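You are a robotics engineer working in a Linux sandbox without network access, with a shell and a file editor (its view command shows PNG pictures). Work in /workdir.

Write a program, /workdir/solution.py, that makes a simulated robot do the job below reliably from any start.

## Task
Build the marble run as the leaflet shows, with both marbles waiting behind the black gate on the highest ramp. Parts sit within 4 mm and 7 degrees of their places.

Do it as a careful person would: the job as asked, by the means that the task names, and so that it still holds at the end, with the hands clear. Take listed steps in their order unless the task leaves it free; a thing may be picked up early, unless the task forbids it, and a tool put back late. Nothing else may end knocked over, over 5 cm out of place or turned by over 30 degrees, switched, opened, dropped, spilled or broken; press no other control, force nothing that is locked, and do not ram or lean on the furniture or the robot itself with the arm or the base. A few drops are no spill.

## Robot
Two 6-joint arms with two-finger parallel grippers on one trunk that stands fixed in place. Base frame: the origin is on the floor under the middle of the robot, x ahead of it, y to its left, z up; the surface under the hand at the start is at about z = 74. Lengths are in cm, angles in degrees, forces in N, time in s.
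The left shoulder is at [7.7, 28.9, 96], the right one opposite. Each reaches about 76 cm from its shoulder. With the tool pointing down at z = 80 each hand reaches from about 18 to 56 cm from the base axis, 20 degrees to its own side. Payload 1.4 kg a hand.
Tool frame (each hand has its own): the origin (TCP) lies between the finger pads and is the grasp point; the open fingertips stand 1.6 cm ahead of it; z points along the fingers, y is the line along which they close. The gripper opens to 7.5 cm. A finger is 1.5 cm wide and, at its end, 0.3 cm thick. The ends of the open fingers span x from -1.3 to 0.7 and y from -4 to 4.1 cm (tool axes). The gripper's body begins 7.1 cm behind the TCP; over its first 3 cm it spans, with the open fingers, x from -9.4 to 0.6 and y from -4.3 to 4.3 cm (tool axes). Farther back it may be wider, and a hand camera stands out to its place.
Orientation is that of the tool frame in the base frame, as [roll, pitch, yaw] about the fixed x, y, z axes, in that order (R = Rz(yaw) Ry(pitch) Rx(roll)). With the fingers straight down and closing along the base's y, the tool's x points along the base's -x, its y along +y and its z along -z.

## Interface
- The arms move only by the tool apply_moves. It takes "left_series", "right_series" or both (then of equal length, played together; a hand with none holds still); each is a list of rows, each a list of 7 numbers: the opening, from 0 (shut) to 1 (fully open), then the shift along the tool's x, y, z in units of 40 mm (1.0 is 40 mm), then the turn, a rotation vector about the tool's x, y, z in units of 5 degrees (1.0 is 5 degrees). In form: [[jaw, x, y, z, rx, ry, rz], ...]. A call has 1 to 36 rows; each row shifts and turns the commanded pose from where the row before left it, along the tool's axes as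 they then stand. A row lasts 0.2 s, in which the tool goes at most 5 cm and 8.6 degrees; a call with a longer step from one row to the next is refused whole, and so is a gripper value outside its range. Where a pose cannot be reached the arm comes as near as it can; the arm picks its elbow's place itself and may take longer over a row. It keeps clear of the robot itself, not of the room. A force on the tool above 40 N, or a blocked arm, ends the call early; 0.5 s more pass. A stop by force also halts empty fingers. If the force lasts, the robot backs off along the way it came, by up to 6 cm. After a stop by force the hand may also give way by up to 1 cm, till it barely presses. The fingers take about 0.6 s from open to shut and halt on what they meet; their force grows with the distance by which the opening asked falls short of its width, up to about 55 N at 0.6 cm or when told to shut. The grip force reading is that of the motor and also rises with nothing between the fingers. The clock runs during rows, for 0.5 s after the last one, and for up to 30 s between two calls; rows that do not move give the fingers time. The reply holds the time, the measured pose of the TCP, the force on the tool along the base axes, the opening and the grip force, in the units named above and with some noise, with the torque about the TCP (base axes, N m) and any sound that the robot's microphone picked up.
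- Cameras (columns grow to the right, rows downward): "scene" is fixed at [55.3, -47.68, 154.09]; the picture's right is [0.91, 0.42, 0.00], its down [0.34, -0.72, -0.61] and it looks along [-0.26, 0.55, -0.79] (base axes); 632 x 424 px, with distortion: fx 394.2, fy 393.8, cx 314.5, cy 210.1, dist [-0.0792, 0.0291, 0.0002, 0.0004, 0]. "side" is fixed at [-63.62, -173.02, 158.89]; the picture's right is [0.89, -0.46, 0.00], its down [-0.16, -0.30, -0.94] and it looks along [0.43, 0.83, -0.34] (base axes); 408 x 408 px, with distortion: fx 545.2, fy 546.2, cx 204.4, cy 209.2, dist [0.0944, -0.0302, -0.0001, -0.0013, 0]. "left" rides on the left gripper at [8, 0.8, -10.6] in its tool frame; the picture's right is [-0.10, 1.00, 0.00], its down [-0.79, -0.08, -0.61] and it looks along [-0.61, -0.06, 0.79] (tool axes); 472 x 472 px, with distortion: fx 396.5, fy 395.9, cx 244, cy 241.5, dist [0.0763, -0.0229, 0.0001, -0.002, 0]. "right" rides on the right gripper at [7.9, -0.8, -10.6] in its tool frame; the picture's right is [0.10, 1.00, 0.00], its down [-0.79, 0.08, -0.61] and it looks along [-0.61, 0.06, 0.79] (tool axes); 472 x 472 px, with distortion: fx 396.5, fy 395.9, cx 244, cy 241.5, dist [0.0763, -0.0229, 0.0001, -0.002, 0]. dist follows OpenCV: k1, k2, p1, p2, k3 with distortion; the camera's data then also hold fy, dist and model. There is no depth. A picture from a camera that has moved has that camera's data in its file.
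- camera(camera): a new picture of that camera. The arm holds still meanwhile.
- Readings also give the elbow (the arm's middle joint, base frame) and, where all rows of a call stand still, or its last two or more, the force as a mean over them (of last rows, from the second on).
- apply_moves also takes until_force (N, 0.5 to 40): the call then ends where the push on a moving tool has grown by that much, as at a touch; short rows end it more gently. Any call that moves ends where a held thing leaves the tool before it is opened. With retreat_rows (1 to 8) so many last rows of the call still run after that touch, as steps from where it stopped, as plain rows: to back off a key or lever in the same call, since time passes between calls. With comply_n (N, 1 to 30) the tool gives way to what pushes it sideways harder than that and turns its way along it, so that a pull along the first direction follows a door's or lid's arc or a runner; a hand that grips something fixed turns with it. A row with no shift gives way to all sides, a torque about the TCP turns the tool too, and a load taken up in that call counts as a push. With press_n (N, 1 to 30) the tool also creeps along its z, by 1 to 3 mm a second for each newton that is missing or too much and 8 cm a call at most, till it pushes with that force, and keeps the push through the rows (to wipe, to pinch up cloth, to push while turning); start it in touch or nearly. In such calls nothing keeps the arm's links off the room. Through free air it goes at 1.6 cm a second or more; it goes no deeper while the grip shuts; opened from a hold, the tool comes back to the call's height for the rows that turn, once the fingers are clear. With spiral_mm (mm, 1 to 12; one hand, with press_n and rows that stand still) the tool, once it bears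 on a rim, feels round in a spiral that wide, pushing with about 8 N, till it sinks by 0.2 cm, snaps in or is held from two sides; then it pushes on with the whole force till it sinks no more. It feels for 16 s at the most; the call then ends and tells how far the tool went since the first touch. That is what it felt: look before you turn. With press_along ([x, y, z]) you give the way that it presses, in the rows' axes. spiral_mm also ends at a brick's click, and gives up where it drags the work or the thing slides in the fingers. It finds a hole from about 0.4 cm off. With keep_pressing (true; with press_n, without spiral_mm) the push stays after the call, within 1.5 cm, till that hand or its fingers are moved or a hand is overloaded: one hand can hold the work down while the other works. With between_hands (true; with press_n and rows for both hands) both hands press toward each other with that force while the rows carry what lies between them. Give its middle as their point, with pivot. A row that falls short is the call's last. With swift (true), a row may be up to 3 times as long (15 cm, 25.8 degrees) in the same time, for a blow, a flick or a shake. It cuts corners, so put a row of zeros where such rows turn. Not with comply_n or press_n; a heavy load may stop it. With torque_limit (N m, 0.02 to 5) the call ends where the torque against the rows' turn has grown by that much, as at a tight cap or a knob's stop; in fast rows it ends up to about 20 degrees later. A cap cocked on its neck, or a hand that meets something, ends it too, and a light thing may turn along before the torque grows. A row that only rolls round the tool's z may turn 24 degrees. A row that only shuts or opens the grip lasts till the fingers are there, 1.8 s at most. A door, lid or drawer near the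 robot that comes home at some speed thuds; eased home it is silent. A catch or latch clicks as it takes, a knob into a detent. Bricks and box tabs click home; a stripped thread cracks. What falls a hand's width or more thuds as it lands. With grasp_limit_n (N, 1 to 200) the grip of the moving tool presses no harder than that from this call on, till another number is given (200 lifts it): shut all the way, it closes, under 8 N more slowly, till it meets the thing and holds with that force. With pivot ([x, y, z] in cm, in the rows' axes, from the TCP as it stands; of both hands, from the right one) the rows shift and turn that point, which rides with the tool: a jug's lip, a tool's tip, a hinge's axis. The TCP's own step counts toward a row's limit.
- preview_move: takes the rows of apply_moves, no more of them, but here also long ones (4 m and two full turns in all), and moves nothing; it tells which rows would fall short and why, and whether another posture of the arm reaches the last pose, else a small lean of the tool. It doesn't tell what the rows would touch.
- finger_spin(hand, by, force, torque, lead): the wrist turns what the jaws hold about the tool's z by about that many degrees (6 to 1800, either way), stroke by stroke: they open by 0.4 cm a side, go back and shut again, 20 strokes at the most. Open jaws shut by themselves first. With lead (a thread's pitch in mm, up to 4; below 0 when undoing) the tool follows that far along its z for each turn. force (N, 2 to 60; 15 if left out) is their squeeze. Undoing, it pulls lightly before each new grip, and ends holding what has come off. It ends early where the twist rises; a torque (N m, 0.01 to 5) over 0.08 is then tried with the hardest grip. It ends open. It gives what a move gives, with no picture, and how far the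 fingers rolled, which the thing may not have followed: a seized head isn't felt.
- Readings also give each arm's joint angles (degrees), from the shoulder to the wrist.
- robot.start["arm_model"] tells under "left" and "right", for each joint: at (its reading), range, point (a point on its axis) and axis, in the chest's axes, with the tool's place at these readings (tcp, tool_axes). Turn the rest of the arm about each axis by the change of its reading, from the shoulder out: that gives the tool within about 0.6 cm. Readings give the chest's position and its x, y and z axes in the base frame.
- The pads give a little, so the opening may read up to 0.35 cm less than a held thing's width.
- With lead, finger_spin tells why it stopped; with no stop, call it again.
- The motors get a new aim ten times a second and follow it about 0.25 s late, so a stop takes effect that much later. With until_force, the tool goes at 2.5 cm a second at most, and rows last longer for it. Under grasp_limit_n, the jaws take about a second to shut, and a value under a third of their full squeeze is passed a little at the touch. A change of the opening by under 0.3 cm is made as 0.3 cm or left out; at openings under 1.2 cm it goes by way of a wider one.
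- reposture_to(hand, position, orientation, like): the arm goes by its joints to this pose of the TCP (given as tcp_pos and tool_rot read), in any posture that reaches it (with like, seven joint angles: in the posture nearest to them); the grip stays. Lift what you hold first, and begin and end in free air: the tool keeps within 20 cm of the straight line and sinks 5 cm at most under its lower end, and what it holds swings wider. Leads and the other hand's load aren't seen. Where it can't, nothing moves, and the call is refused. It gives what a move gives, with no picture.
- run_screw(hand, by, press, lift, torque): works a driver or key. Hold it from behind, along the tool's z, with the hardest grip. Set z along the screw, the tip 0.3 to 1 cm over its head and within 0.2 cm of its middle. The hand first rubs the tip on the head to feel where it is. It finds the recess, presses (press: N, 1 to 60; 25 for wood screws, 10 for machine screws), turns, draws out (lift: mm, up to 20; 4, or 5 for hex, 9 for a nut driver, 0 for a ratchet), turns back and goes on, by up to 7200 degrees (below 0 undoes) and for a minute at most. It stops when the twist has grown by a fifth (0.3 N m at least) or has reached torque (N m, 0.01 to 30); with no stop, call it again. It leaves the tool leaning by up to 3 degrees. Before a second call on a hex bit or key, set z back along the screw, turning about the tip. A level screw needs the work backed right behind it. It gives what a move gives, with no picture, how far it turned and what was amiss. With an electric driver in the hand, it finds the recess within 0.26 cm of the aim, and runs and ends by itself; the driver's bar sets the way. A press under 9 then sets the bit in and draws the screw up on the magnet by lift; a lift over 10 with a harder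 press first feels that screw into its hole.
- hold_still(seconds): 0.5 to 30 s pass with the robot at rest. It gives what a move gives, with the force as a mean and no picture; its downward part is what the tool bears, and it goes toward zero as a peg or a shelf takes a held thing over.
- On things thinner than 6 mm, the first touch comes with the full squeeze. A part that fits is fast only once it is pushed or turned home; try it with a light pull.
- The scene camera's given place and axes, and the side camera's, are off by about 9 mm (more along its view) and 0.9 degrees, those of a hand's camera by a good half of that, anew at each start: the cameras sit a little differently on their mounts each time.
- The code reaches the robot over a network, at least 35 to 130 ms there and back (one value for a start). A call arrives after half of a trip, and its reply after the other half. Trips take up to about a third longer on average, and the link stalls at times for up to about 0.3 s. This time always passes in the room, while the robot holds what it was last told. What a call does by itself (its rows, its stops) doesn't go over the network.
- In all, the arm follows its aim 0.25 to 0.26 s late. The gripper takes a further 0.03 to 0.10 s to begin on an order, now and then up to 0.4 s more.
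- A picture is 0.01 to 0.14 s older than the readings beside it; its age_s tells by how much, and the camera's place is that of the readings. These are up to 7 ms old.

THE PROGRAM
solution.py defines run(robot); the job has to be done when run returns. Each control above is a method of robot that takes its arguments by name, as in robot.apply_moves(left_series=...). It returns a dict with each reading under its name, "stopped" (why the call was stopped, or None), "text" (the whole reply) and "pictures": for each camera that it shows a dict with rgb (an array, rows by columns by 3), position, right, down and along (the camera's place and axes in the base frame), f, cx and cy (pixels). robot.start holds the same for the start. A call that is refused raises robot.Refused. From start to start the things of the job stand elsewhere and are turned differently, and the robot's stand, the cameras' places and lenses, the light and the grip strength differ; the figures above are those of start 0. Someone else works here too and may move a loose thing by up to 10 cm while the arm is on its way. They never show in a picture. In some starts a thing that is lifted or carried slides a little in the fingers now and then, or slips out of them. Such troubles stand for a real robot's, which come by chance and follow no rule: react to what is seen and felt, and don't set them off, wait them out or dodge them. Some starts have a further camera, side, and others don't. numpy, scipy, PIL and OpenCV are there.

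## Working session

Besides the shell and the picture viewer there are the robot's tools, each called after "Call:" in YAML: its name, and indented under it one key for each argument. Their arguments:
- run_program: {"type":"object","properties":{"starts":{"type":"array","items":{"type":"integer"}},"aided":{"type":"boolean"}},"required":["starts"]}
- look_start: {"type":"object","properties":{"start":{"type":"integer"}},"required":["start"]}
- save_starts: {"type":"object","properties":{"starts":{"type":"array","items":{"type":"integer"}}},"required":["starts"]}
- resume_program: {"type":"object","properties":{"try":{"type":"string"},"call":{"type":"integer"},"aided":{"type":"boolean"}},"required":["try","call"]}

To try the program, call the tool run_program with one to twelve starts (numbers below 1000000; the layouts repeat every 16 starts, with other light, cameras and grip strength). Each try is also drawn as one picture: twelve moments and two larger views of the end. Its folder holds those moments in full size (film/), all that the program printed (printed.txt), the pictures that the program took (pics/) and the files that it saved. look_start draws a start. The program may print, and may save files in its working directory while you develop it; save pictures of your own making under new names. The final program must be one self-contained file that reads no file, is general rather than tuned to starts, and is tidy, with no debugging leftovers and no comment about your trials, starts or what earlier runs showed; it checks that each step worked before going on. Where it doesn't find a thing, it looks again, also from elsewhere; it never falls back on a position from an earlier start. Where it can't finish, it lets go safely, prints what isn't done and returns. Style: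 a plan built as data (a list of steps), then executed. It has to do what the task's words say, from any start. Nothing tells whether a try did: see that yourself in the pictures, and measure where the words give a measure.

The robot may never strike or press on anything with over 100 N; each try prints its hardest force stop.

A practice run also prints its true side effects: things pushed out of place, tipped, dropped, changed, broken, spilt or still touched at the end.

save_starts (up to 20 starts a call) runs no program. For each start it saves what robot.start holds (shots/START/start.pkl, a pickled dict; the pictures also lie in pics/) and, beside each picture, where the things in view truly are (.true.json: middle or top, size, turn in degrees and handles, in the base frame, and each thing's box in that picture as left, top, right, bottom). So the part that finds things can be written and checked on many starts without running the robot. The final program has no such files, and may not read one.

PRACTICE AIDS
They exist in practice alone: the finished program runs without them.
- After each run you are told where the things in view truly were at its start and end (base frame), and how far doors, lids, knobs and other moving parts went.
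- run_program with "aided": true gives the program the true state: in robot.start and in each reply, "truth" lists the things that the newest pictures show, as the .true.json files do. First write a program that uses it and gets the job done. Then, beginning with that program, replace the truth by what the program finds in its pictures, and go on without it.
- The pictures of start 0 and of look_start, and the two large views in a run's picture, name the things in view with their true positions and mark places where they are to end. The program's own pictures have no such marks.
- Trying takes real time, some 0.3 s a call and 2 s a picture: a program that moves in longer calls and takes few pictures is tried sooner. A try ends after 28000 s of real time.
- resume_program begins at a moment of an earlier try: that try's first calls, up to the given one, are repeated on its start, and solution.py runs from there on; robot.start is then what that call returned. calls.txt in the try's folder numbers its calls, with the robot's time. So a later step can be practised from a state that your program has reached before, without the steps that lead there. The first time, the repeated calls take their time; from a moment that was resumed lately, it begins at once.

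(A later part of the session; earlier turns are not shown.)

```bash
cd /workdir && cat src/h_job.py | sed -n 1,400p
```

```text
# ---------------------------------------------------------------- the leaflet as data

# seat: the part's pose on what it rests on; depth: how far it goes into or over that;
# foot: the point of the part that enters first; play: how well that has to be aimed;
# wobble: how far it may then sit off (cm across, cm up, degrees of tilt and of turn);
# let_go: where it is released, from its seat, if it is to roll there by itself.
Step = collections.namedtuple('Step', 'label part on seat depth foot play wobble let_go', defaults=[None])


def post_and_ramp(colour):
    post, half = colour + ' post', POSTS[colour] / 2
    return [Step(post, post, 'base', SOCKETS[colour] @ flat(0, 0, half - SOCKET_DEPTH),
                 SOCKET_DEPTH + 0.1, (0, 0, -half), 0.045, (0.04, 0.02, 0.3, 1)),
            Step('ramp on the ' + post, 'ramp', post, flat(0, 0, half - COLLAR_DEPTH),
                 COLLAR_DEPTH, (0, 0, 0), 0.045, (0.12, 0.1, 1.2, 1.5))]


def marble_step(label, x):
    seat, start = (apply(TROUGH, (along, 0, FLOOR + MARBLE + 0.01)) for along in (x, -2.0))
    return Step(label, 'marble', TOP_RAMP, pose(seat), 0, (0, 0, 0), 0.12, (0.2, 0.1, 0.1, 0.1),
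                start - seat + 1.4 * EZ)


FLOOR, TOP_RAMP = 0.31, 'ramp on the red post'
PLAN = [Step('cup', 'cup', 'base', flat(*RING, 0), 0.42, (0, 0, 0), 0.04, (0.08, 0.04, 0.4, 0.1)),
        *post_and_ramp('blue'), *post_and_ramp('green'), *post_and_ramp('yellow'), *post_and_ramp('red'),
        Step('gate', 'gate', TOP_RAMP, pose(apply(TROUGH, (SLOT, 0, FLOOR))),
             1.27, (0, 0, 0), 0.04, (0.1, 0.06, 3, 1.5)),
        marble_step('first marble', SLOT - 0.2 - MARBLE),
        marble_step('second marble', SLOT - 0.2 - 3 * MARBLE)]
STEPS = {step.label: step for step in PLAN}


# ---------------------------------------------------------------- doing the job

MOUNT_SPREAD = (0.3, 0.3, 0.5, 0.3, 0.3, 0.3)
MISFIT = 4.5                # standard deviations by which a sight may disagree with the others
PATIENCE = 70               # how many actions a step may take; one that goes wrong counts fourfold
TRIES = 14                  # how often a part is tried for its mouth with one grip
HOVER = 0.7                 # how far above its mouth a part is lined up


class Builder:
    def __init__(self, robot):
        self.world = World(robot)
        self.planner = Planner(self.world)
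        eye = Picture(robot.start['pictures']['scene']).eye[:3, 3]
        self.parks = {arm: self.planner.park(arm, eye) for arm in self.world.arms}
        self.built, self.checked, self.unfound = {}, set(), set()

    # -- getting about

    def travel(self, arm, *goals):
        """Go to the first of some postures to which there is a way."""
        for goal, caution in itertools.product(goals, (1.0, 0.35)):
            legs = self.planner.way(arm, goal, caution)
            if legs:
                for path, pace in legs:
                    arm.follow(path, pace)
                return
        raise Trouble(f'no free way for the {arm.name} arm')

    def reach(self, arm, tool):
        q, room = arm.joints_for(tool)
        if room < 1:
            raise Trouble(f'the {arm.name} arm cannot reach that far')
        self.travel(arm, q)

    def park(self, arm):
        if np.abs(arm.q - self.parks[arm]).max() > 3:
            self.travel(arm, self.parks[arm], *PARKS)

    # -- getting to know the table

    def calibrate(self, arm):
        """Learn the errors of an arm from pictures of the base, which has to stand still meanwhile."""
        world, base, other = self.world, self.built['base'], self.world.other(arm)
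        self.park(other)
        given, doubt = base.pose, 0.01 if other.calibrated else 3.0
        sights, views, visited, misfit = [], [], [], 0
        for opening in (7.5, 5.0, 3.0, 6.5, 4.0, 7.5, 5.5, 7.0):
            qs = self.planner.viewpoints(arm, base.pose[:3, 3], (24, 29, 34), 3.0 if sights else 5.0)
            if sights:
                novelty = np.linalg.norm((qs[:, None] - visited) * (1, 1, 1, 1, 1, 0.5), axis=2).min(axis=1)
                order = np.argsort(-novelty)[len(qs) // 8:]
            else:
                order = np.argsort(np.abs(qs[:, 4:] - (90, 0)).sum(axis=1))[len(views):]
            arm.opening = opening
            self.travel(arm, *qs[order[:9:3]])
            picture = world.look(arm)
            visited.append(arm.q)
            views.append((picture, finger_edges(arm.width), []))
            fit = world.find_base(picture, 1.0 if sights else 2.0)
            if fit:
                world.learn_colours(picture, fit.poses[base])
                sights.append((arm.q, inverse(picture.eye) @ fit.poses[base], fit.cover))
                base.pose, misfit = arm.calibrate(sights, given, doubt)
            if len(sights) == 5 or misfit > MISFIT:
                break
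        self.fit_mount(arm, views)
        if sights:
            base.pose, misfit = arm.calibrate(sights, given, doubt)
        if (other.calibrated and self.relocate() > 1.2) or misfit > MISFIT or len(sights) < 3:
            arm.set_errors(0 * arm.errors)
            raise Trouble(f'the {arm.name} hand does not find the base standing still')
        arm.calibrated, base.doubt = True, 0.3

    @staticmethod
    def fit_mount(arm, views):
        """Correct the pose of a hand's camera by how it sees the fingers."""
        fit = Fit(views, lambda x: [inverse(arm.mount @ nudge(x))] * len(views), MOUNT_SPREAD, 4000)
        arm.mount = arm.mount @ nudge(fit.x)

    def relocate(self):
        """Find the base afresh, and tell by how many cm it has moved."""
        base = self.built['base']
        for nth in range(5):
            picture = self.overlook(base.centre, 34, nth)
            fit = picture and self.world.find_base(picture, 2.0)
            if fit:
                distance, angle = gap(base.pose, fit.poses[base])
                base.pose, base.doubt = fit.poses[base], 0.3
                return max(distance, angle / 3)
        raise Trouble('the base is not to be seen')

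    def overlook(self, point, distance=34, nth=0):
        """A picture of a point from above, by the hand on its side if that can."""
        for arm in sorted(self.world.arms[::1 if point[1] < 0 else -1], key=lambda arm: not arm.calibrated):
            qs = self.planner.viewpoints(arm, point, (distance, distance + 6), 3.0)
            if len(qs):
                plain = np.abs(qs[:, 4:] - (90, 0)).sum(axis=1) + np.arange(len(qs))
                order = self.planner.random.permutation(len(qs)) if nth else np.argsort(plain)
                self.park(self.world.other(arm))
                arm.opening = 7.5
                self.travel(arm, *qs[order[:3]])
                return self.world.look(arm)
        return None

    def rise(self, arm):
        """Lift a hand clear of the parts before they are known."""
        arm.follow(np.array([arm.q, arm.q - np.eye(6)[1] * 12]), 3.0)

    def overview(self, names):
        """Find things with the scene camera, which is aligned by whatever is well known."""
        world = self.world
        for arm in world.arms:
            self.park(arm)
        scene = world.look()
        world.things = [thing for thing in world.things if thing.doubt < 0.5]
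        for base in world.named('base'):
            world.learn_colours(scene, base.pose)
        world.discover(scene, names)
        if world.missing('base') and not self.inspect('base'):
            raise Trouble('the base is not to be seen')
        self.built['base'], = world.named('base')

    def inspect(self, name):
        """Find a fixture afresh with a hand's camera, and the parts that it holds."""
        world, known = self.world, self.world.named(name)
        area = np.reshape(FIXTURES[name], (2, 2)).T
        parts = [thing for thing in world.things if world.under(thing) in known]
        for nth in range(8):
            spot = known[0].centre[:2] if known and nth < 3 else self.planner.random.uniform(*area)
            picture = self.overlook(np.r_[spot, BOARD + 3], 34, nth)
            if picture:
                world.things = [thing for thing in world.things if thing not in known]
                world.discover(picture, [name])
                for board in world.named(name):
                    for thing in parts:
                        thing.pose = board.pose @ inverse(known[0].pose) @ thing.pose
                    self.examine(picture, [part for part in HOMES if HOMES[part][0] == name], False)
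                    return True
                world.things += known
        return False

    def survey(self):
        """Find the base, the boards and the parts, and calibrate both arms."""
        right, left = self.world.arms
        plain = [*FIXTURES, *(name for name in PARTS if name not in ('gate', 'ramp'))]
        for chore, item in [(self.rise, right), (self.rise, left), (self.overview, plain),
                            (self.calibrate, right), (self.overview, plain), (self.inspect, 'post board'),
                            (self.calibrate, left), (self.inspect, 'ramp board')]:
            for tries_left in (2, 1, 0):
                try:
                    chore(item)
                    break
                except Trouble as trouble:
                    print(trouble)
                    if not tries_left:
                        raise

    def lost(self):
        return [name for name in PARTS if self.world.missing(name) and name not in self.unfound]

    def search(self):
        """Look for missing parts where they last were, with the scene camera, then all over the table."""
        world = self.world
        for thing in list(world.things):
            if thing.name in PARTS and thing.doubt > 0.6 and thing in world.things:
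                self.examine(self.overlook(thing.centre, 30), [], False)
        for name in self.lost():
            if name in world.last_seen:
                self.examine(self.overlook(world.last_seen.pop(name), 32), self.lost())
        if self.lost():
            for arm in world.arms:
                self.park(arm)
            scene = world.look()
            for fallen in (False, True):
                for name in self.lost():
                    for hint in world.hints(scene, name, fallen):
                        if world.missing(name):
                            self.examine(self.overlook(hint, 26), self.lost())
        for nth, spot in itertools.product(range(2), TOUR):
            if self.lost():
                self.examine(self.overlook(np.array([*spot, BOARD]), 34, nth), self.lost())
        self.unfound.update(self.lost())
        world.mirages = [thing for thing in world.mirages if thing.name not in self.unfound]

    def examine(self, picture, names, fallen=True):
        """Check the known parts against a picture, and look in it for missing ones."""
        if picture:
            lost = self.lost()
            self.world.review(picture, [thing for thing in self.world.things if thing.name in PARTS])
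            names = [*names, *(name for name in self.lost() if name not in lost)]
            self.world.discover(picture, names)
            if fallen:
                self.world.discover(picture, names, True)

    # -- close looks

    def seated(self, thing, step, times=1.0):
        """Set a part's pose to its seat, and give the freedom that it has there."""
        across, up, tilt, yaw = times * np.array(step.wobble)
        thing.pose = self.built[step.on].pose @ step.seat
        return Freedom([thing], pose(thing.centre), (across, across, up, tilt, tilt, yaw))

    def sight_build(self, picture, focus='base'):
        """Bring the pose of the base and all on it up to date, as this hand sees it from here."""
        world, base, thing = self.world, self.built['base'], self.built[focus]
        group = [base, *world.carried(base)]
        centre = pose((picture.arm.pose[:3, 3] + base.centre) / 2)
        freedoms = [] if thing is base else [self.seated(thing, STEPS[focus])]
        for reach in (0.2, 1.0):
            whole = Freedom(group, centre, reach * np.array([1, 1, 1, 1.5, 1.5, 2]))
            fit = world.refit(picture, whole, *freedoms)
            if fit.count < 30:
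                return None
            if fit.match > 0.42:
                base.pose, thing.pose = fit.poses[base], fit.poses[thing]
                return fit
        base.doubt = 3.0
        raise Trouble('the base is not where it was')

    def sight_held(self, picture, thing, settled=False):
        """Bring a held part's pose up to date; it may have slid or turned between the pads.

        A settled pose is given up only for one that fits clearly better.
        """
        arm, refit, before = thing.carrier, self.world.refit, thing.local
        least = EXPECTED * GOOD_MATCH[thing.name]

        def tried(reach, start=arm.centred(before)):
            thing.local = start
            found = refit(picture, thing.slipping(reach))
            thing.local = before
            return found

        def merit(found):
            return found.match - 0.03 * gap(found.poses[thing], thing.pose)[0]

        kept = refit(picture, Freedom([thing], thing.pose, [1e-3] * 6), tries=0)
        fit, wider = tried(0.2), tried(0.8)
        if wider.match > max(fit.match + 0.04, least):
            fit = wider
        if gap(fit.poses[thing], thing.pose)[0] > 0.5:
            ray, slid = unit(PAD - arm.mount[:3, 3]) * (1, 0, 1), inverse(arm.pose) @ fit.poses[thing]
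            fit = max(fit, *(tried(0.3, pose(k * ray) @ slid) for k in (-1.2, -0.6, 0.6, 1.2)), key=merit)
        if fit.match < kept.match + (0.06 + gap(fit.poses[thing], thing.pose)[1] / 120 if settled else -0.05):
            fit = kept
        if fit.count > 20 and fit.match < least:
            swings = (swung(arm.centred(before), np.r_[0 * EY, angle * EY], PAD) for angle in range(-90, 91, 15))
            fit = max((tried(0.8, start) for start in swings), key=lambda fit: fit.score)
            if fit.match < GOOD_MATCH[thing.name]:
                fit = kept
                if not settled:
                    raise Trouble(f'the {thing.name} is not seen in the hand')
        thing.pose = fit.poses[thing]
        return fit

    def sight_offered(self, picture, thing):
        """Bring a part that the other hand holds out up to date, as this hand sees it."""
        frame = pose(thing.centre, picture.eye[:3, :3])
        freedoms = [Freedom([thing], frame, (reach, reach, 0.3, 1.5, 1.5, 1.5)) for reach in (0.5, 1.2)]
        freedoms += [Freedom([thing], thing.carrier.pose @ pose(PAD), (0.6, 0.6, 0.6, 1.5, 9, 1.5))]
        fits = [self.world.refit(picture, freedom, tries=2000) for freedom in freedoms]
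        fit = fits[np.argmax([fit.match - 0.04 * k for k, fit in enumerate(fits)])]
        if fit.match < EXPECTED * GOOD_MATCH[thing.name] or fit.count < 12:
            raise Trouble(f'the {thing.name} is not seen in the other hand')
        thing.pose = fit.poses[thing]
        return fit

    def sight_loose(self, picture, thing):
        """Bring a part that is to be taken up to date."""
        world, ground = self.world, self.world.under(thing)
        if ground is self.built['base']:
            self.sight_build(picture)
        elif ground:
            world.register(picture, ground)
            if world.at_home(picture, thing):
                return
        if not any(world.confirm(picture, thing, reach) for reach in (max(0.4, thing.doubt), 1.6)):
            world.forget(thing)
            world.discover(picture, [thing.name])
            if ground:
                ground.doubt = 1.5
            raise Trouble(f'the {thing.name} is not where it was')

    def verdict(self, picture, step):
        """How a picture shows a built part: 'right', 'askew' with its pose, 'gone' or 'hidden'."""
        thing = self.built[step.label]
        if not self.sight_build(picture, step.on):
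            return 'hidden', None
        fit, wider = (self.world.refit(picture, self.seated(thing, step, times)) for times in (1, 8))
        if wider.match > max(fit.match + 0.08, GOOD_MATCH[thing.name]):
            fit = wider
        if fit.count < 20 or fit.share < 0.2:
            return 'hidden', None
        if fit.match < EXPECTED * GOOD_MATCH[thing.name]:
            return 'gone' if fit.share > 0.45 else 'hidden', None
        place, ray = fit.poses[thing], unit(thing.centre - picture.eye[:3, 3])
        off = apply(place, thing.kind.middle) - thing.centre
        off -= 0.65 * (off @ ray) * ray             # distance is what a camera judges worst
        near = np.linalg.norm(off) < max(0.35, 3.5 * step.wobble[0]) and gap(thing.pose, place)[1] < 6.5
        return 'right' if near else 'askew', place

    # -- handling

    def approach(self, hold, thing, sight):
        """Bring the open hand round a part, looking twice on the way, and shut it."""
        world, arm, grasp, away = self.world, hold.arm, hold.grasp, hold.away
        thing.relabel(hold.turn)
        arm.opening, effort = grasp.opening, self.planner.key(arm, thing.pose @ grasp.tool)
        self.planner.failed[effort] += 1
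        self.reach(arm, away(thing.pose @ grasp.tool, LOOK_BACK))
        tips = hand_dots(0)[0]
        near = next((back for back in (3, 4, 5)
                     if thing.kind.distance(apply(away(grasp.tool, back), tips)).min() > 0.8), 6)
        for back in (near, 0):
            picture, expected = world.look(arm), thing.centre
            sight(picture, thing)
            if back:
                world.review(picture, [other for other in world.things if other is not thing and
                                       other.name in PARTS and np.linalg.norm(other.centre - expected) < 14])
            path = arm.line(thing.pose @ grasp.tool)
            if (np.linalg.norm(thing.centre - expected) > 2
                    or world.clearance(arm, path, grasp.opening, [thing]).min() < -self.planner.slack):
                raise Trouble(f'the way to the {thing.name} is not as planned')
            if back:
                arm.opening = self.planner.opening(arm, grasp, thing, path)
            goal = away(thing.pose @ grasp.tool, back)
            arm.slide(goal, 0.9 if back else 0.6)
            for _ in range(4):
                if arm.trim(goal, PAD, (0.2, 0.2, 0.3) if back else (0.12, 0.12, 0.3), 2.5):
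                    break
        opening, before = arm.opening, arm.pose
        if np.linalg.norm(arm.miss(goal, PAD, False)[0][:3]) < 0.7:
            arm.grip(0, thing.kind.force)
        jolt = np.linalg.norm((inverse(before) @ arm.pose)[:3, 3] * (1, 0, 1))
        if abs(arm.width - grasp.width) > 0.35 or arm.width < 0.15 or jolt > 0.55:
            arm.grip(opening)
            arm.retreat(away, LOOK_BACK)
            raise Trouble(f'the {thing.name} was not gripped as meant')
        self.planner.failed[effort] -= 1
        thing.pass_to(arm)
        arm.grasp, thing.doubt = grasp, 0.3
        thing.local = arm.centred(thing.local)

    def let_go(self, arm, thing, away):
        arm.grip(self.planner.opening(arm, arm.grasp, thing, arm.line(away(arm.pose, LOOK_BACK), True)))
        if thing.carrier is arm:
            thing.pass_to(None)
        arm.retreat(away, LOOK_BACK)

    def take(self, hold, thing):
        arm = hold.arm
        self.park(self.world.other(arm))
        self.approach(hold, thing, self.sight_loose)
        arm.retreat(raised if thing.kind.lift else hold.away, LIFT)
        self.sight_held(self.world.look(arm), thing)

    def rake(self, post, marble):
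        """Use a held post to push a marble out of a corner, if it can get behind it."""
        world, arm, places = self.world, post.carrier, self.planner.stroke(post, marble)
        if places is None:
            return

        def tool(place):
            return pose(marble.centre) @ place @ inverse(post.local)

        self.reach(arm, tool(places[0]))
```

```bash
cd /workdir && cat src/h_job.py | sed -n 401,720p
```

```text
        picture = world.look(arm)
        self.sight_held(picture, post)
        if any(world.confirm(picture, marble, reach) for reach in (0.5, 1.6)):
            arm.slide(tool(places[1]), 0.6)
            for _ in range(3):
                arm.trim(tool(places[1]), post.local[:3, 3], 0.2, 1.5)
            arm.slide(tool(places[2]), 0.25)
            arm.slide(tool(places[3]), 0.6)
        world.forget(marble)

    def hand_over(self, hold, thing, offer):
        giver = thing.carrier
        self.park(hold.arm)
        self.travel(giver, offer)
        self.sight_held(self.world.look(giver), thing)
        held = thing.local
        try:
            self.approach(hold, thing, self.sight_offered)
        except Trouble:
            thing.local = held @ hold.turn
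            raise
        self.let_go(giver, thing, backed)
        self.park(giver)
        self.sight_held(self.world.look(hold.arm), thing)

    def seat(self, step):
        """Where a step's part is let go, in the room."""
        place = self.built[step.on].pose @ step.seat
        return place if step.let_go is None else place @ pose(step.let_go)

    def put(self, hold, thing, step):
        arm, world = hold.arm, self.world
        thing.relabel(inverse(hold.turn))
        placing = Placing(self, thing, step)
        self.planner.failed[self.planner.key(arm, placing.goal(0))] += 1
        self.park(world.other(arm))
        self.reach(arm, placing.goal(step.depth + 3))
        placing.sight(False)
        arm.grasp = arm.grasp._replace(cost=arm.grasp.cost + 4)     # a second time, a new grip may do better
        placing.insert()
        with reporting():
            self.park(world.other(arm))
        self.let_go(arm, thing, hold.away)
        thing.pass_to(self.built['base'])
        self.built[step.label] = thing
        if self.verdict(world.look(arm), step)[0] == 'right':
            self.checked.add(step.label)

    def check(self, step):
        """Look from several sides whether a built part sits right; other parts in sight count too."""
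        thing, verdicts, place = self.built[step.label], collections.Counter(), None
        for nth in range(4):
            picture = self.overlook(thing.centre, 28, nth)
            verdict, seen = self.verdict(picture, step) if picture else ('hidden', None)
            verdicts[verdict] += 1
            place = place if seen is None else seen
            if verdict == 'right' or verdicts['askew'] > 1:
                break
        if not verdicts['right'] and verdicts['askew'] + verdicts['gone'] > 1:
            del self.built[step.label]
            thing.pass_to(None)
            self.checked -= {step.on, PLAN[PLAN.index(step) - 1].label}
            if place is None:
                self.world.forget(thing)
            else:
                thing.pose = place
            raise Trouble(f'the {thing.name} does not sit as the leaflet shows')
        self.checked.add(step.label)
        self.checked.update(other.label for other in PLAN if picture and other.label not in self.checked
                            and other.label in self.built and self.verdict(picture, other)[0] == 'right')

    def lay_down(self, thing):
        """Free a hand by laying its part on a free place."""
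        arm, (place, away) = thing.carrier, self.planner.resting_site(thing)
        tool = place @ inverse(thing.local)
        self.park(self.world.other(arm))
        self.reach(arm, raised(tool, LIFT))
        arm.slide(tool, 0.6)
        self.let_go(arm, thing, away)
        self.world.forget(thing)

    def set_down(self, thing):
        """Free a hand that can go nowhere else, as low as it can sink."""
        arm = thing.carrier
        path = arm.line(raised(arm.pose, TABLE - arm.pose[2, 3]), True)
        gaps = self.world.clearance(arm, path, arm.width, (), apply(thing.local, thing.kind.dots))
        free = np.cumprod(gaps > 0.3).sum()
        if free > 1:
            arm.follow(path[:free], 0.9)
        self.let_go(arm, thing, raised)

    # -- the course of the job

    def held(self):
        return [thing for thing in self.world.things if thing.carrier in self.world.arms]

    def work(self, step):
        """One action toward a step of the plan."""
        world = self.world
        if step.label in self.built:
            return self.check(step)
        for thing in self.held():
            if thing.name != step.part or thing.mishaps > 2:
                self.lay_down(thing)
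        if not self.held():
            self.unfound.discard(step.part)
            self.search()
        world.settle()
        things = [thing for thing in world.named(step.part) if thing not in self.built.values()]
        things = self.held() or sorted(things, key=lambda thing: -abs(thing.centre[1]))
        seat = self.seat(step)
        site = Site(seat, step.depth + 3, apply(seat, step.foot) + (step.depth + 0.3) * EZ)
        thing, actions = self.planner.choose(things, site)
        if not actions:
            for thing in things:
                (self.lay_down if thing.carrier else world.forget)(thing)
            raise Trouble(f'no way to bring a {step.part} to its place')
        verb, hold, offer = actions[0]
        if verb == 'take':
            self.take(hold, thing)
            for marble in world.named('marble') if 'post' in thing.name else ():
                if self.planner.cornered(marble):
                    self.rake(thing, marble)
        elif verb == 'pass':
            self.hand_over(hold, thing, offer)
        else:
            self.put(hold, thing, step)

    def recover(self):
        """After trouble: note what has left the hands, and find again the fixtures that may have moved."""
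        world, base = self.world, self.built['base']
        for thing in self.held():
            arm = thing.carrier
            thing.mishaps += 1
            arm.grip(0, thing.kind.force)
            if arm.width < max(arm.grasp.width - 0.8, 0.15):
                world.forget(thing)
        if base.doubt > 1.2:
            self.relocate()
        for name in BOARDS:
            if any(board.doubt > 1.2 for board in world.named(name)):
                self.inspect(name)

    def build(self):
        """Work through the plan; a step that goes wrong is looked at afresh."""
        effort, troubled = collections.Counter(), False
        while to_do := [step for step in PLAN if step.label not in self.checked]:
            effort[to_do[0].label] += 4 if troubled else 1
            if effort[to_do[0].label] > PATIENCE:
                raise Trouble(f'the {to_do[0].label} cannot be put in its place')
            try:
                if troubled:
                    troubled = False
                    self.recover()
                self.work(to_do[0])
            except Trouble as trouble:
                print(f'{to_do[0].label}: {trouble}')
                troubled = True

    def finish(self):
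        """Leave the hands empty and clear, and tell what is not done."""
        for chore in (self.lay_down, self.lay_down, self.set_down):
            for thing in self.held():
                with reporting():
                    chore(thing)
        for arm in self.world.arms * 2:
            with reporting():
                self.park(arm)
        undone = [step.label for step in PLAN if step.label not in self.checked]
        print('Not done: ' + ', '.join(undone) if undone else 'The marble run is built.')


class Placing:
    """A held part on its way into its seat, steered by the hand's camera.

    A camera judges distance worst. Where that tells, the other hand helps by looking from the side.
    """

    def __init__(self, builder, thing, step):
        self.builder, self.world, self.thing, self.step = builder, builder.world, thing, step
        self.arm, self.helper = thing.carrier, None
        self.bias = np.eye(4)           # the part's pose as the helper sees it, on its seeming one
        self.offset = np.zeros(3)       # how far beside the mouth the try is aimed

    def goal(self, height):
        """The tool's pose that has the part so high over its seat."""
        place = pose(self.offset + height * EZ) @ self.builder.seat(self.step)
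        return place @ inverse(self.thing.local @ self.bias)

    @property
    def foot(self):
        return apply(self.thing.local @ self.bias, self.step.foot)

    @property
    def height(self):
        return (apply(self.arm.pose, self.foot) - apply(self.goal(0), self.foot))[2]

    @property
    def ray(self):
        """The way in which the hand's camera sees the part's foot."""
        return self.arm.pose[:3, :3] @ unit(self.foot - self.arm.mount[:3, 3])

    def sight(self, settled=True):
        picture = self.world.look(self.arm)
        if not (settled and (self.thing.edge_on or self.helper)):
            self.builder.sight_held(picture, self.thing, settled)
        fit = self.builder.sight_build(picture, self.step.on)
        if self.helper and not self.sight_aside(picture, self.world.look(self.helper), fit.count if fit else 30):
            self.builder.sight_held(picture, self.thing, settled)

    def sight_aside(self, own, aside, count):
        """Fit the part to the pictures of both hands; the own one shows the build by count samples."""
        world, thing, base = self.world, self.thing, self.builder.built['base']
        if world.realign(aside, [base, *world.carried(base)], (0.4, 0.4, 0.5, 0.7, 0.7, 0.7)).match < 0.4:
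            return False
        pad, up = self.arm.pose @ pose(PAD), unit(np.cross(self.ray, self.arm.pose[:3, 1]))
        axes, start = np.c_[self.ray, np.cross(up, self.ray), up], thing.pose

        def places(x):
            held = pad @ nudge(x[:6]) @ inverse(pad) @ start
            return held, pose(axes @ x[6:]) @ held

        fit = Fit([(picture, thing.kind.shape, world.hiders(picture, thing)) for picture in (own, aside)],
                  lambda x: [inverse(picture.eye) @ place for picture, place in zip((own, aside), places(x))],
                  (0.25, 0.02, 0.25, 0.2, 4, 0.3, 0.4, 0.04 + 6 / count, 0.1 + 6 / count), 3000)
        if fit.count < 20 or len(fit.outlines[1]) < 15 or fit.match < 0.85 * GOOD_MATCH[thing.name]:
            return False
        thing.pose, seen = places(fit.x)
        self.bias = inverse(thing.pose) @ seen
        return True

    def call_helper(self):
        """Bring the other hand to a new side view, if there is one."""
        other, foot = self.world.other(self.arm), apply(self.arm.pose, self.foot)
        qs = self.builder.planner.side_views(other, self.thing, foot, self.ray, self.arm.joints_for(self.goal(0))[0])
        with contextlib.suppress(Trouble):
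            other.opening = 7.5
            self.builder.travel(other, *[q for q in qs if np.abs(q - other.q).max() > 25][:4])
            self.helper = other

    def line_up(self, height, sinking):
        near = self.step.play * np.array([1, 1, 3])
        for _ in range(10):
            self.sight()
            if (sinking and self.height < height
                    or self.arm.trim(self.goal(height), self.foot, near, 1.5, sinking)):
                break

    def press(self, lined_up, height):
        """Push on toward a height, with the hand over the seat as it was lined up."""
        tool = pose(self.offset) @ self.builder.seat(self.step) @ inverse(lined_up)
        self.arm.slide(raised(tool, self.arm.pose[2, 3] - tool[2, 3] + height - self.height), 0.35, free=False)
        self.arm.relax()
        self.sight()

    def enter(self):
        """Line the part up just over the mouth, sink it in by the shoulder alone, and press it home."""
        arm, mouth = self.arm, self.step.depth
        q, _ = arm.joints_for(self.goal(mouth))
        slope = arm.chain.slopes(q, apply(self.goal(mouth), self.foot))[:3, 1]
        q[1] += HOVER / slope[2]
        arm.slide(arm.tool(q), 0.6)
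        self.line_up(mouth, True)
        lined_up = self.thing.local @ self.bias
        straight = np.linalg.norm(slope[:2] / slope[2]) < 0.15
        arm.sink(self.foot, max(self.height - mouth + (0.9 if straight else 0.35), 0.1))
        if straight:
            self.sight()
        else:
            self.press(lined_up, mouth - 1.0)
        for beyond in (0.4, 0.9):
            if 0.2 < self.height < mouth - 0.25:
                self.press(lined_up, -beyond)

    def seek(self):
        """Try for the mouth, first where it seems to be, then on a spiral drawn out along the camera's view."""
        mouth = self.step.depth
        for nth in range(TRIES):
            if nth % 4 == 1 or not nth and (self.ray[2] > -0.6 or self.thing.edge_on):
                self.call_helper()
                self.sight()
            level = self.ray * (1, 1, 0)
            along, across = math.sqrt(max(nth - 1, 0) / TRIES) * np.array([math.cos(2.4 * nth), math.sin(2.4 * nth)])
            self.offset = along * (0.1 + 0.5 * level @ level) * unit(level) + across * 0.08 * unit(np.cross(EZ, level))
            self.enter()
            if self.height < min(0.35, mouth * (0.3 + 0.08 * nth)):
                return
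            self.arm.slide(self.goal(mouth + 1.6), 0.6)
            self.sight()
        raise Trouble(f'the {self.thing.name} does not go in')

    def insert(self):
        """Bring the part to where it is let go; after trouble, draw it straight up again."""
        try:
            if self.step.depth:
                self.seek()
            else:
                self.arm.slide(self.goal(0), 0.6)
                self.line_up(0, False)
        except Trouble:
            self.arm.retreat(raised, self.step.depth + 3)
            raise


def run(robot):
    builder = Builder(robot)
    try:
        builder.survey()
        builder.build()
        builder.checked -= {step.label for step in PLAN if step.part in ('cup', 'ramp', 'marble')}
        builder.build()
    except Trouble as trouble:
        print(f'Giving up: {trouble}')
    builder.finish()
```

```bash
cd /workdir && ./lg 044_start140 | sed -n 15,215p | cut -c1-170
```

```text
[75c 26p 51s] route blue post [39.63 -33.11 77.89] ['take right 1.4 [-.4 . 2.] [.5 . -.9]', 'put right 1.0 [-.4 . 2.] [.5 . -.9]']
[78c 27p 52s] loose blue post [39.55 -33.05 77.79] .79/83 [.05 .04 .03 .51 -.11 .04]
[80c 28p 52s] loose blue post [39.52 -33.15 77.81] .78/102 [.02 -.01 .03 -.44 -.23 -.2]
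[82c 28p 52s] grip right 0 1.92
[84c 29p 52s] held by right .79/80 [-.06 .03 -.09 -.36 .36 .4]
[84c 29p 60s] stroke blue post [17.38 -13.27 75.25] None
[84c 29p 60s] WORK blue post
[84c 29p 60s] route blue post [39.51 -33.2 82.36] ['put right 1.2 [-.4 -. 1.9] [.5 -. -.9]']
[94c 33p 63s] lined up h 2.76 [-.01 -.01 -.02 -.32 .07] bias [-. . .] TRUE [5.67 -1.21 3.6] yaw -180 tilt 1 err [. .06 .06]
[98c 34p 63s] pressed to 1.10: h 1.16 F [-2.5 . -1.3] slid [. -. .] TRUE [6.03 -.97 2.] yaw 179 tilt 0 err [-.06 -.04 .06]
[101c 35p 63s] pressed to -.40: h .03 F [-1.5 -1.9 .5] slid [-. . -.] TRUE [6.03 -.97 .9] yaw 179 tilt 0 err [-.04 -.03 .03]
[101c 35p 63s] entered h .03 TRUE [6.03 -.97 .9] yaw 179 tilt 0 err [-.04 -.03 .03]
[102c 35p 63s] grip right 5.6 5.62
[104c 36p 64s] CHECK blue post right .84/219/0.3 .69/77/0.7 .71/77/0.7 [-.01 .02 .01 -.07 .09 -.08] TRUE [5.91 -1.05 .9] yaw -180 tilt 0 err [.09 .05 .]
[104c 36p 64s] WORK ramp on the blue post
[107c 37p 65s] route ramp [41.3 25.48 78.35] ['take left 3.0 [-.2 . 3.8] [. . -1.]', 'put left .7 [-.2 . 3.8] [. . -1.]']
[111c 38p 66s] loose ramp [41.15 25.57 78.18] .78/297 [.02 -.04 .03 .51 .25 .05]
[113c 39p 67s] loose ramp [41.12 25.42 78.18] .79/294 [. . .02 .38 .29 .04]
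[116c 39p 67s] grip left 0 3.74
[118c 40p 67s] held by left .71/284 [-.05 . -.01 .53 -.12 -.03]
[118c 40p 67s] WORK ramp on the blue post
[118c 40p 68s] route ramp [40.9 25.45 82.53] ['put left .6 [-.1 -. 3.8] [. . -1.]']
[143c 51p 73s] lined up h 2.72 [-. . -.27 .31 .04] bias [. . -.] TRUE [6.02 -1.48 7.7] yaw 90 tilt 1 err [-.05 .06 -.04]
[147c 52p 74s] pressed to 1.10: h 1.03 F [-2.5 3.9 -1.3] slid [. . -.] TRUE [6. -1.58 6.] yaw 90 tilt 0 err [.03 .04 -.02]
[150c 53p 74s] pressed to -.40: h .06 F [-3. 6.3 -2.] slid [. . -.] TRUE [6. -1.58 5.1] yaw 90 tilt 0 err [.01 .03 -.09]
[150c 53p 74s] entered h .06 TRUE [6. -1.58 5.1] yaw 90 tilt 0 err [.01 .03 -.09]
[151c 53p 74s] grip left 7.1 7.15
[153c 54p 75s] CHECK ramp on the blue post right .67/536/0.5 .83/290/0.7 .83/289/0.7 [. .02 .18 -.09 -.26 .04] TRUE [6. -1.58 5.] yaw 90 tilt 0 err [-. -.02 -.05]
[153c 54p 75s] WORK green post
[156c 55p 77s] route green post [40.57 -25.66 79.62] ['take right 2.3 [.4 . 3.8] [-.5 . -.9]', 'put right 1.0 [.4 . 3.8] [-.5 . -.9]']
[158c 56p 77s] loose green post [40.12 -25.72 79.66] .90/130 [.41 .1 .11 .35 1.52 -.72]
[160c 57p 78s] loose green post [40.09 -25.75 79.67] .84/154 [.4 .08 .12 .17 1.36 -1.96]
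[164c 57p 78s] grip right 0 1.92
[166c 58p 78s] held by right .84/113 [-.08 .01 .05 -.72 -.88 .66]
[166c 58p 84s] stroke green post [17.38 -13.27 75.25] (array([.78, -3.13, 3.78]), array([.6 , -.1 , .79]), array([3.95, 6.84, .]))
[169c 59p 84s] held by right .88/114 [-.04 .02 .05 -.48 .32 .48]
[173c 59p 84s] forget marble [17.37 -13.21 75.24]
[173c 59p 84s] WORK green post
[173c 59p 85s] route green post [25.11 -10.31 82.77] ['put right 1.0 [.6 . 3.9] [-.5 . -.9]']
[184c 64p 87s] lined up h 2.93 [.01 -.01 -.21 -.14 -.02] bias [-. . .] TRUE [-1.29 -6.06 5.7] yaw -180 tilt 1 err [.05 -.04 -.07]
[188c 65p 88s] pressed to 1.10: h 1.19 F [-1.3 -.4 -.4] slid [-. -. .] TRUE [-1.07 -6.01 4.] yaw -180 tilt 0 err [.06 -.05 -.11]
[191c 66p 88s] pressed to -.40: h -.08 F [-2.1 -.5 -.4] slid [-. -. .] TRUE [-1.07 -6.01 2.7] yaw -180 tilt 0 err [.06 -.06 -.08]
[191c 66p 88s] entered h -.08 TRUE [-1.07 -6.01 2.7] yaw -180 tilt 0 err [.06 -.06 -.08]
[192c 66p 88s] grip right 5.0 5.02
[194c 67p 89s] CHECK green post right .77/327/0.2 .75/102/0.7 .76/102/0.7 [-.03 .03 -.01 -.26 .11 .46] TRUE [-1.05 -5.91 2.7] yaw -180 tilt 0 err [.05 -.09 .]
[194c 67p 89s] WORK ramp on the green post
[197c 68p 90s] route ramp [36.41 21.99 78.68] ['take left 1.7 [-. . 3.8] [-.2 . -1.]', 'put left 1.3 [-. . 3.8] [-.2 . -1.]']
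[198c 68p 90s] resync right
[201c 69p 91s] loose ramp [36.33 22.13 78.57] .80/298 [-.05 .09 .2 .12 .1 .03]
[203c 70p 91s] loose ramp [36.38 22.11 78.57] .73/296 [.01 . .03 .04 .02 -.11]
[208c 70p 91s] grip left 0 3.74
[210c 71p 92s] held by left .72/259 [.02 -. .01 .04 .57 -.05]
[210c 71p 92s] WORK ramp on the green post
[210c 71p 92s] route ramp [36.25 22.06 82.91] ['put left 1.3 [-.1 . 4.] [-.2 . -1.]']
[217c 74p 94s] lined up h 2.54 [-.01 .01 -.31 -.26 -.11] bias [. -. .] TRUE [-1.56 -5.9 11.2] yaw 0 tilt 1 err [-.11 .01 -.11]
[221c 75p 95s] pressed to 1.10: h .80 F [-2.9 3.5 -1.8] slid [. . -.] TRUE [-1.58 -6. 9.5] yaw 0 tilt 0 err [-.03 -. -.15]
[224c 76p 95s] pressed to -.40: h .00 F [-2.8 4.2 -1.] slid [. . -.] TRUE [-1.66 -5.88 8.7] yaw 0 tilt 1 err [-.07 -.05 -.14]
[224c 76p 95s] entered h .00 TRUE [-1.66 -5.88 8.7] yaw 0 tilt 1 err [-.07 -.05 -.14]
[225c 76p 95s] grip left 7.1 7.14
[227c 77p 96s] CHECK ramp on the green post right .67/722/0.4 .74/294/0.8 .74/294/0.8 [-.07 .04 -.03 -.36 -.67 -.09] TRUE [-1.68 -5.98 8.6] yaw 0 tilt 0 err [.08 -.02 -.0
[227c 77p 96s] WORK yellow post
[227c 77p 97s] route yellow post [45.53 -33.89 81.41] ['take right .1 [-.3 . 5.8] [.2 . -1.]', 'put right .2 [-.3 . 5.8] [.2 . -1.]']
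[231c 78p 98s] loose yellow post [45.49 -33.78 81.54] .81/210 [.33 -.07 .01 .31 1.06 -2.02]
[233c 79p 98s] loose yellow post [45.53 -33.74 81.55] .80/159 [.38 -.07 -.01 .29 .63 -2.05]
[237c 79p 98s] grip right 0 1.92
[239c 80p 98s] held by right .88/159 [-.13 .01 .08 .23 .13 -.08]
[239c 80p 103s] WORK yellow post
[239c 80p 104s] route yellow post [45.63 -33.7 85.8] ['put right .2 [-.4 -. 6.] [.2 . -1.]']
[250c 85p 106s] lined up h 2.80 [.01 .04 .41 .31 -.02] bias [. . .] TRUE [-6.13 1. 7.5] yaw 90 tilt 1 err [. -.09 -.2]
[254c 86p 107s] pressed to 1.10: h 1.33 F [-3.4 -1.3 -2.1] slid [. -. .] TRUE [-6.01 1.07 6.] yaw 90 tilt 0 err [-.05 -.07 -.17]
[257c 87p 107s] pressed to -.40: h -.14 F [.5 .5 -.9] slid [. -. .] TRUE [-6.01 1.07 4.5] yaw 90 tilt 0 err [-.06 -.06 -.14]
[257c 87p 107s] entered h -.14 TRUE [-6.01 1.07 4.5] yaw 90 tilt 0 err [-.06 -.06 -.14]
[258c 87p 107s] grip right 5.0 5.02
[260c 88p 108s] CHECK yellow post right .77/452/0.2 .75/202/0.8 .76/202/0.8 [-.02 .01 -. -.12 .05 -.77] TRUE [-6.01 1.07 4.5] yaw 90 tilt 0 err [.01 -.07 -.]
[260c 88p 108s] WORK ramp on the yellow post
[260c 88p 118s] route ramp [30.48 19.71 78.95] ['take left .1 [-5. . 4.5] [. . -1.]', 'pass right 3.8 [. -.6 1.] [. 1. .3]', 'pass left 3.8 [.4 . 3.7] [-.5 . -.9]', 'put 
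[263c 89p 119s] loose ramp [30.48 19.5 78.45] .80/420 [.01 -.05 -.07 .43 -.13 .14]
[265c 90p 119s] loose ramp [30.47 19.54 78.46] .77/409 [-. . -. .45 -.02 .04]
[267c 90p 119s] grip left 0 3.74
[269c 91p 120s] held by left .76/381 [-.02 -. -.01 -1.19 -.51 .22]
[269c 91p 120s] WORK ramp on the yellow post
[269c 91p 128s] route ramp [30.17 19.52 82.76] ['pass right 3.8 [. -.6 1.] [. 1. .3]', 'pass left 3.8 [.4 . 3.7] [-.5 . -.9]', 'put left 1.5 [.4 . 3.7] [-.5 . -.9]']
[271c 92p 128s] held by left .67/381 [-.01 -. . -1.31 .03 .26]
[272c 92p 128s] resync right
[274c 93p 129s] held by right .93/316 [.03 -.31 .02 .99 .24 -.18]
[278c 94p 130s] held by right .86/321 [-.05 .02 -.03 -1.15 -.19 -.16]
[280c 94p 130s] grip right 0 2.81
[281c 94p 130s] grip left 7.1 7.15
[283c 94p 130s] resync left
[285c 95p 130s] held by right .79/340 [-.03 . .02 -.13 .39 -.08]
[285c 95p 130s] WORK ramp on the yellow post
[285c 95p 131s] route ramp [40.49 9.29 100.57] ['pass left 3.8 [.4 . 3.7] [-.5 . -.9]', 'put left 1.5 [.4 . 3.7] [-.5 . -.9]']
[287c 96p 131s] held by right .68/340 [-.04 .01 .04 -.1 -.08 -.06]
[290c 97p 132s] held by left .64/373 [.13 -.06 -.07 .41 .22 .39]
[292c 98p 133s] held by left .65/382 [.04 .04 .07 -.08 -.07 -.21]
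[294c 98p 133s] grip left 0 3.73
[295c 98p 133s] grip right 6.22 6.21
[297c 98p 133s] resync right
[299c 99p 133s] held by left .55/343 [-.02 . .03 .17 -.14 .24]
[299c 99p 133s] WORK ramp on the yellow post
[299c 99p 134s] route ramp [31.81 -8.25 99.43] ['put left 1.5 [.6 . 3.7] [-.5 -. -.9]']
[302c 100p 135s] side views 20 ray [.11 -.81 -.58] [-21. -12. 8.] [-21. -12. 8.]
[332c 120p 144s] lined up h 2.93 [-.02 -.03 -.09 -.4 .05] bias [-.12 .03 -.07] TRUE [-5.96 1.78 15.2] yaw -90 tilt 1 err [-.03 -.22 -.18]
[337c 122p 145s] pressed to 1.10: h 1.01 F [-4.8 4.1 -2.6] slid [-.01 .01 -.13] TRUE [-6.06 1.8 13.3] yaw -90 tilt 1 err [.07 -.05 -.13]
[341c 124p 146s] pressed to -.40: h -.02 F [-1.3 1.3 -1.9] slid [-.01 .01 -.13] TRUE [-5.98 1.68 12.3] yaw -90 tilt 1 err [.03 -.03 -.14]
[341c 124p 146s] entered h -.02 TRUE [-5.98 1.68 12.3] yaw -90 tilt 1 err [.03 -.03 -.14]
[343c 124p 146s] grip left 7.1 7.12
[345c 125p 147s] CHECK ramp on the yellow post right .70/577/0.2 .77/314/0.8 .77/314/0.8 [-.07 .01 .05 -.17 .44 -.12] TRUE [-5.98 1.68 12.2] yaw -90 tilt 0 err [-.02 -.08
[345c 125p 147s] WORK red post
[345c 125p 148s] route red post [46.53 -26.33 83.21] ['take right .1 [-.3 . 7.6] [.2 . -1.]', 'put right .3 [-.3 . 7.6] [.2 . -1.]']
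[348c 126p 148s] loose red post [46.27 -26.26 83.25] .88/233 [.52 -.04 .03 .31 1.83 -1.21]
[350c 127p 149s] loose red post [46.26 -26.22 83.27] .80/263 [.36 -.05 .04 .35 3.12 -1.02]
[355c 127p 149s] grip right 0 1.92
[357c 128p 149s] held by right .89/195 [-.06 -. -.02 .25 -.45 -.13]
[357c 128p 152s] WORK red post
[357c 128p 152s] route red post [46.35 -26.19 87.59] ['put right .3 [-.3 -. 7.5] [.2 . -1.]']
[370c 134p 155s] lined up h 2.66 [-.02 .03 -.12 -.22 .02] bias [-. . .] TRUE [.86 5.95 9.] yaw -180 tilt 0 err [-.05 .05 -.04]
[374c 135p 155s] pressed to 1.10: h 1.09 F [1.1 .9 -.2] slid [-. -. .] TRUE [.97 6.03 7.4] yaw -180 tilt 0 err [-.03 -.05 -.01]
[377c 136p 155s] pressed to -.40: h -.05 F [. .9 .3] slid [-. -. -.] TRUE [.97 6.03 6.3] yaw -180 tilt 0 err [-.03 -.03 -.05]
[377c 136p 155s] entered h -.05 TRUE [.97 6.03 6.3] yaw -180 tilt 0 err [-.03 -.03 -.05]
[378c 136p 155s] grip right 5.0 5.02
[380c 137p 156s] CHECK red post right .63/1621/0.6 .72/190/0.9 .67/252/0.8 [.03 -.01 -.01 .4 .05 .26] TRUE [1.07 6.01 6.3] yaw -180 tilt 0 err [-.07 -.01 -.]
[380c 137p 156s] WORK ramp on the red post
[380c 137p 157s] route ramp [24.64 17.24 79.12] ['take right 1.0 [4.7 . 3.2] [-.2 . -1.]', 'pass left 3.8 [-2.1 . 3.8] [.9 . -.3]', 'put left 2.2 [-2.1 . 3.8] [.9 . -.3]'
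[383c 138p 157s] loose ramp [24.67 17.23 78.66] .80/392 [.01 . . .23 -.01 -.17]
[387c 139p 157s] loose ramp [24.61 17.26 78.65] .76/383 [-. . -. .45 .07 .04]
[389c 139p 157s] grip right 0 3.74
[391c 140p 157s] held by right .58/322 [-.08 -.01 -.05 -.23 .45 -1.13]
[391c 140p 157s] WORK ramp on the red post
[391c 140p 158s] route ramp [24.57 17.18 82.97] ['pass left 3.9 [-2.1 . 3.8] [.9 . -.3]', 'put left 2.2 [-2.1 . 3.8] [.9 . -.3]']
[393c 141p 158s] held by right .60/323 [. -.01 .01 -.01 .19 -1.14]
[396c 142p 158s] held by left .70/380 [-.01 -.07 .04 -1.24 .54 .27]
[398c 143p 159s] held by left .72/381 [-.04 -.01 -.01 -.08 -.1 .09]
[400c 143p 159s] grip left 0 3.74
[401c 143p 159s] grip right 7.1 7.15
[404c 144p 159s] held by left .73/352 [.08 -. -.11 .36 -.05 .37]
[404c 144p 159s] WORK ramp on the red post
[404c 144p 159s] route ramp [26.13 8.35 110.34] ['put left 2.7 [-2.1 -. 3.7] [.9 -. -.3]']
[412c 147p 161s] lined up h 2.52 [-. .03 .56 -.72 .33] bias [. . .] TRUE [1.48 6.02 18.3] yaw 179 tilt 1 err [.09 -.01 -.03]
[417c 149p 161s] pressed to -.40: h .05 F [-.4 -1.1 -.6] slid [-. . -.] TRUE [1.48 6.02 15.9] yaw -180 tilt 1 err [.02 -. -.11]
[417c 149p 161s] entered h .05 TRUE [1.48 6.02 15.9] yaw -180 tilt 1 err [.02 -. -.11]
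[418c 149p 161s] grip left 7.1 7.15
[420c 150p 162s] CHECK ramp on the red post right .61/1460/0.4 .78/414/1.0 .78/414/1.0 [.06 . -.02 .07 -1.42 -.02] TRUE [1.7 6.08 15.9] yaw -180 tilt 1 err [-.1 -.08 -.15
[420c 150p 162s] WORK gate
[420c 150p 163s] route gate [32.06 -33.43 76.75] ['take right .7 [-.5 . 4.4] [.3 . -.9]', 'put right .4 [-.5 . 4.4] [.3 . -.9]']
[425c 151p 163s] loose gate [32.09 -33.38 76.81] .76/95 [.02 .05 -.01 1.22 .09 .02]
[427c 152p 163s] loose gate [32.11 -33.39 76.82] .82/90 [.02 .04 -.03 1.12 .11 -.15]
[430c 152p 163s] grip right 0 2.29
[432c 153p 163s] held by right .93/74 [-.15 -. .08 .15 1.58 -.23]
[432c 153p 163s] WORK gate
[432c 153p 164s] route gate [32.19 -33.29 81.34] ['put right .5 [-.7 . 4.4] [.4 . -.9]']
[443c 158p 166s] lined up h 2.01 [-.02 -.02 -.09 -.07 -.14] bias [. . .] TRUE [-1.57 6.06 19.] yaw 0 tilt 3 err [-.14 -.12 -.22]
[445c 159p 166s] entered h 1.19 TRUE [-2.01 5.95 18.] yaw 0 tilt 3 err [-.15 -.16 -.22]
[447c 160p 167s] side views 26 ray [.66 .17 -.73] [-. 25. 8.] [-. 25. 8.]
[462c 170p 171s] lined up h 1.89 [.02 -. .35 -.56 -.03] bias [.09 .03 -.11] TRUE [-1.79 6. 18.7] yaw 0 tilt 1 err [-.08 -.08 -.21]
[469c 174p 172s] pressed to -.40: h .09 F [-3.5 -1.6 -3.9] slid [-.01 .01 .63] TRUE [-1.89 6.02 16.8] yaw 0 tilt 2 err [-.12 -.15 -.17]
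[469c 174p 172s] entered h .09 TRUE [-1.89 6.02 16.8] yaw 0 tilt 2 err [-.12 -.15 -.17]
[471c 174p 172s] grip right 6.0 5.98
[473c 175p 173s] CHECK gate right .72/792/0.2 .57/84/0.6 .57/79/0.6 [-.07 -.01 -.06 -.94 -1. -.62] TRUE [-1.79 6. 16.8] yaw 0 tilt 2 err [-.03 -.12 -.14]
[473c 175p 173s] WORK first marble
[473c 175p 173s] route marble [24.92 -30.44 76.07] ['take right 1.9 [-.2 . .9] [. . -1.]', 'put right 1.5 [-.2 . .9] [. . -1.]']
[476c 176p 173s] loose marble [25.02 -30.86 75.93] .84/51 [.19 -.45 -.2 . . .02]
[478c 177p 174s] loose marble [25.07 -30.94 76.01] .89/51 [-.01 .01 .02 . -. -.]
[481c 177p 174s] grip right 0 2.38
[483c 178p 174s] held by right .89/37 [.23 . -.32 -. .13 -.]
[483c 178p 174s] WORK first marble
[483c 178p 174s] route marble [24.79 -30.71 80.96] ['put right 1.8 [.1 -. .7] [. -. -1.]']
[489c 180p 175s] lined up h -.05 [-.06 -.01 -.27 .13 -.38] bias [. . .] TRUE [3.01 6. 18.2] yaw -141 tilt 17 err [-.02 -.02 -.16]
[490c 180p 175s] grip right 4.8999999999999995 4.88
[492c 181p 175s] CHECK first marble right .68/1591/0.4 .73/51/1.0 .73/51/1.0 [-.06 .17 .1 -. -. -.] TRUE [-.4 5.81 16.4] yaw -30 tilt 144 err [.02 .15 -.16]
[492c 181p 175s] WORK second marble
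[492c 181p 176s] route marble [20.82 -7.2 75.16] None
[492c 181p 191s] route marble [20.82 -7.2 75.16] None
[654c 181p 208s] route marble [20.82 -7.2 75.16] ['take right 2.5 [-.1 -.2 1.3] [. .1 -1.]', 'put right 1.2 [-.1 -.2 1.3] [. .1 -1.]']
[657c 182p 208s] loose marble [20.84 -7.13 75.17] .75/51 [.02 .07 .02 -. . -.]
[659c 183p 208s] loose marble [20.84 -7.08 75.15] .74/51 [. .05 -.02 -. . .01]
[660c 183p 208s] STOP apply_moves None t: 1159.2 | left_tcp_pos: [19.23, 41.92, 120.67] | left_tool_rot: [179.9, 56.6, -138.4] | left_wrist_force: [.1, .1, -1.4] | left_w
[660c 183p 208s] resync right
[661c 183p 208s] TROUBLE the right arm was stopped: out of reach
[661c 183p 208s] WORK second marble
[661c 183p 208s] route marble [20.84 -7.08 75.21] None
[661c 183p 222s] route marble [20.84 -7.08 75.21] None
[928c 183p 237s] route marble [20.84 -7.08 75.21] None
[928c 183p 237s] forget marble [20.84 -7.08 75.21]
[928c 183p 237s] TROUBLE no way to bring a marble to its place
[928c 183p 237s] WORK second marble
[932c 184p 238s] route marble [20.92 -7.27 75.15] None
[932c 184p 253s] route marble [20.92 -7.27 75.15] None
[1284c 184p 273s] route marble [20.92 -7.27 75.15] None
[1284c 184p 273s] forget marble [20.92 -7.27 75.15]
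[1284c 184p 273s] TROUBLE no way to bring a marble to its place
[1284c 184p 273s] WORK second marble
[1290c 185p 274s] resync right
[1343c 203p 288s] route marble [72.18 15.77 75.2] None
[1343c 203p 299s] route marble [72.18 15.77 75.2] None
[1381c 203p 311s] route marble [72.18 15.77 75.2] None
[1381c 203p 311s] forget marble [72.18 15.77 75.2]
[1381c 203p 311s] TROUBLE no way to bring a marble to its place
[1381c 203p 311s] WORK second marble
[1405c 211p 317s] resync left
[1468c 231p 331s] resync right
```

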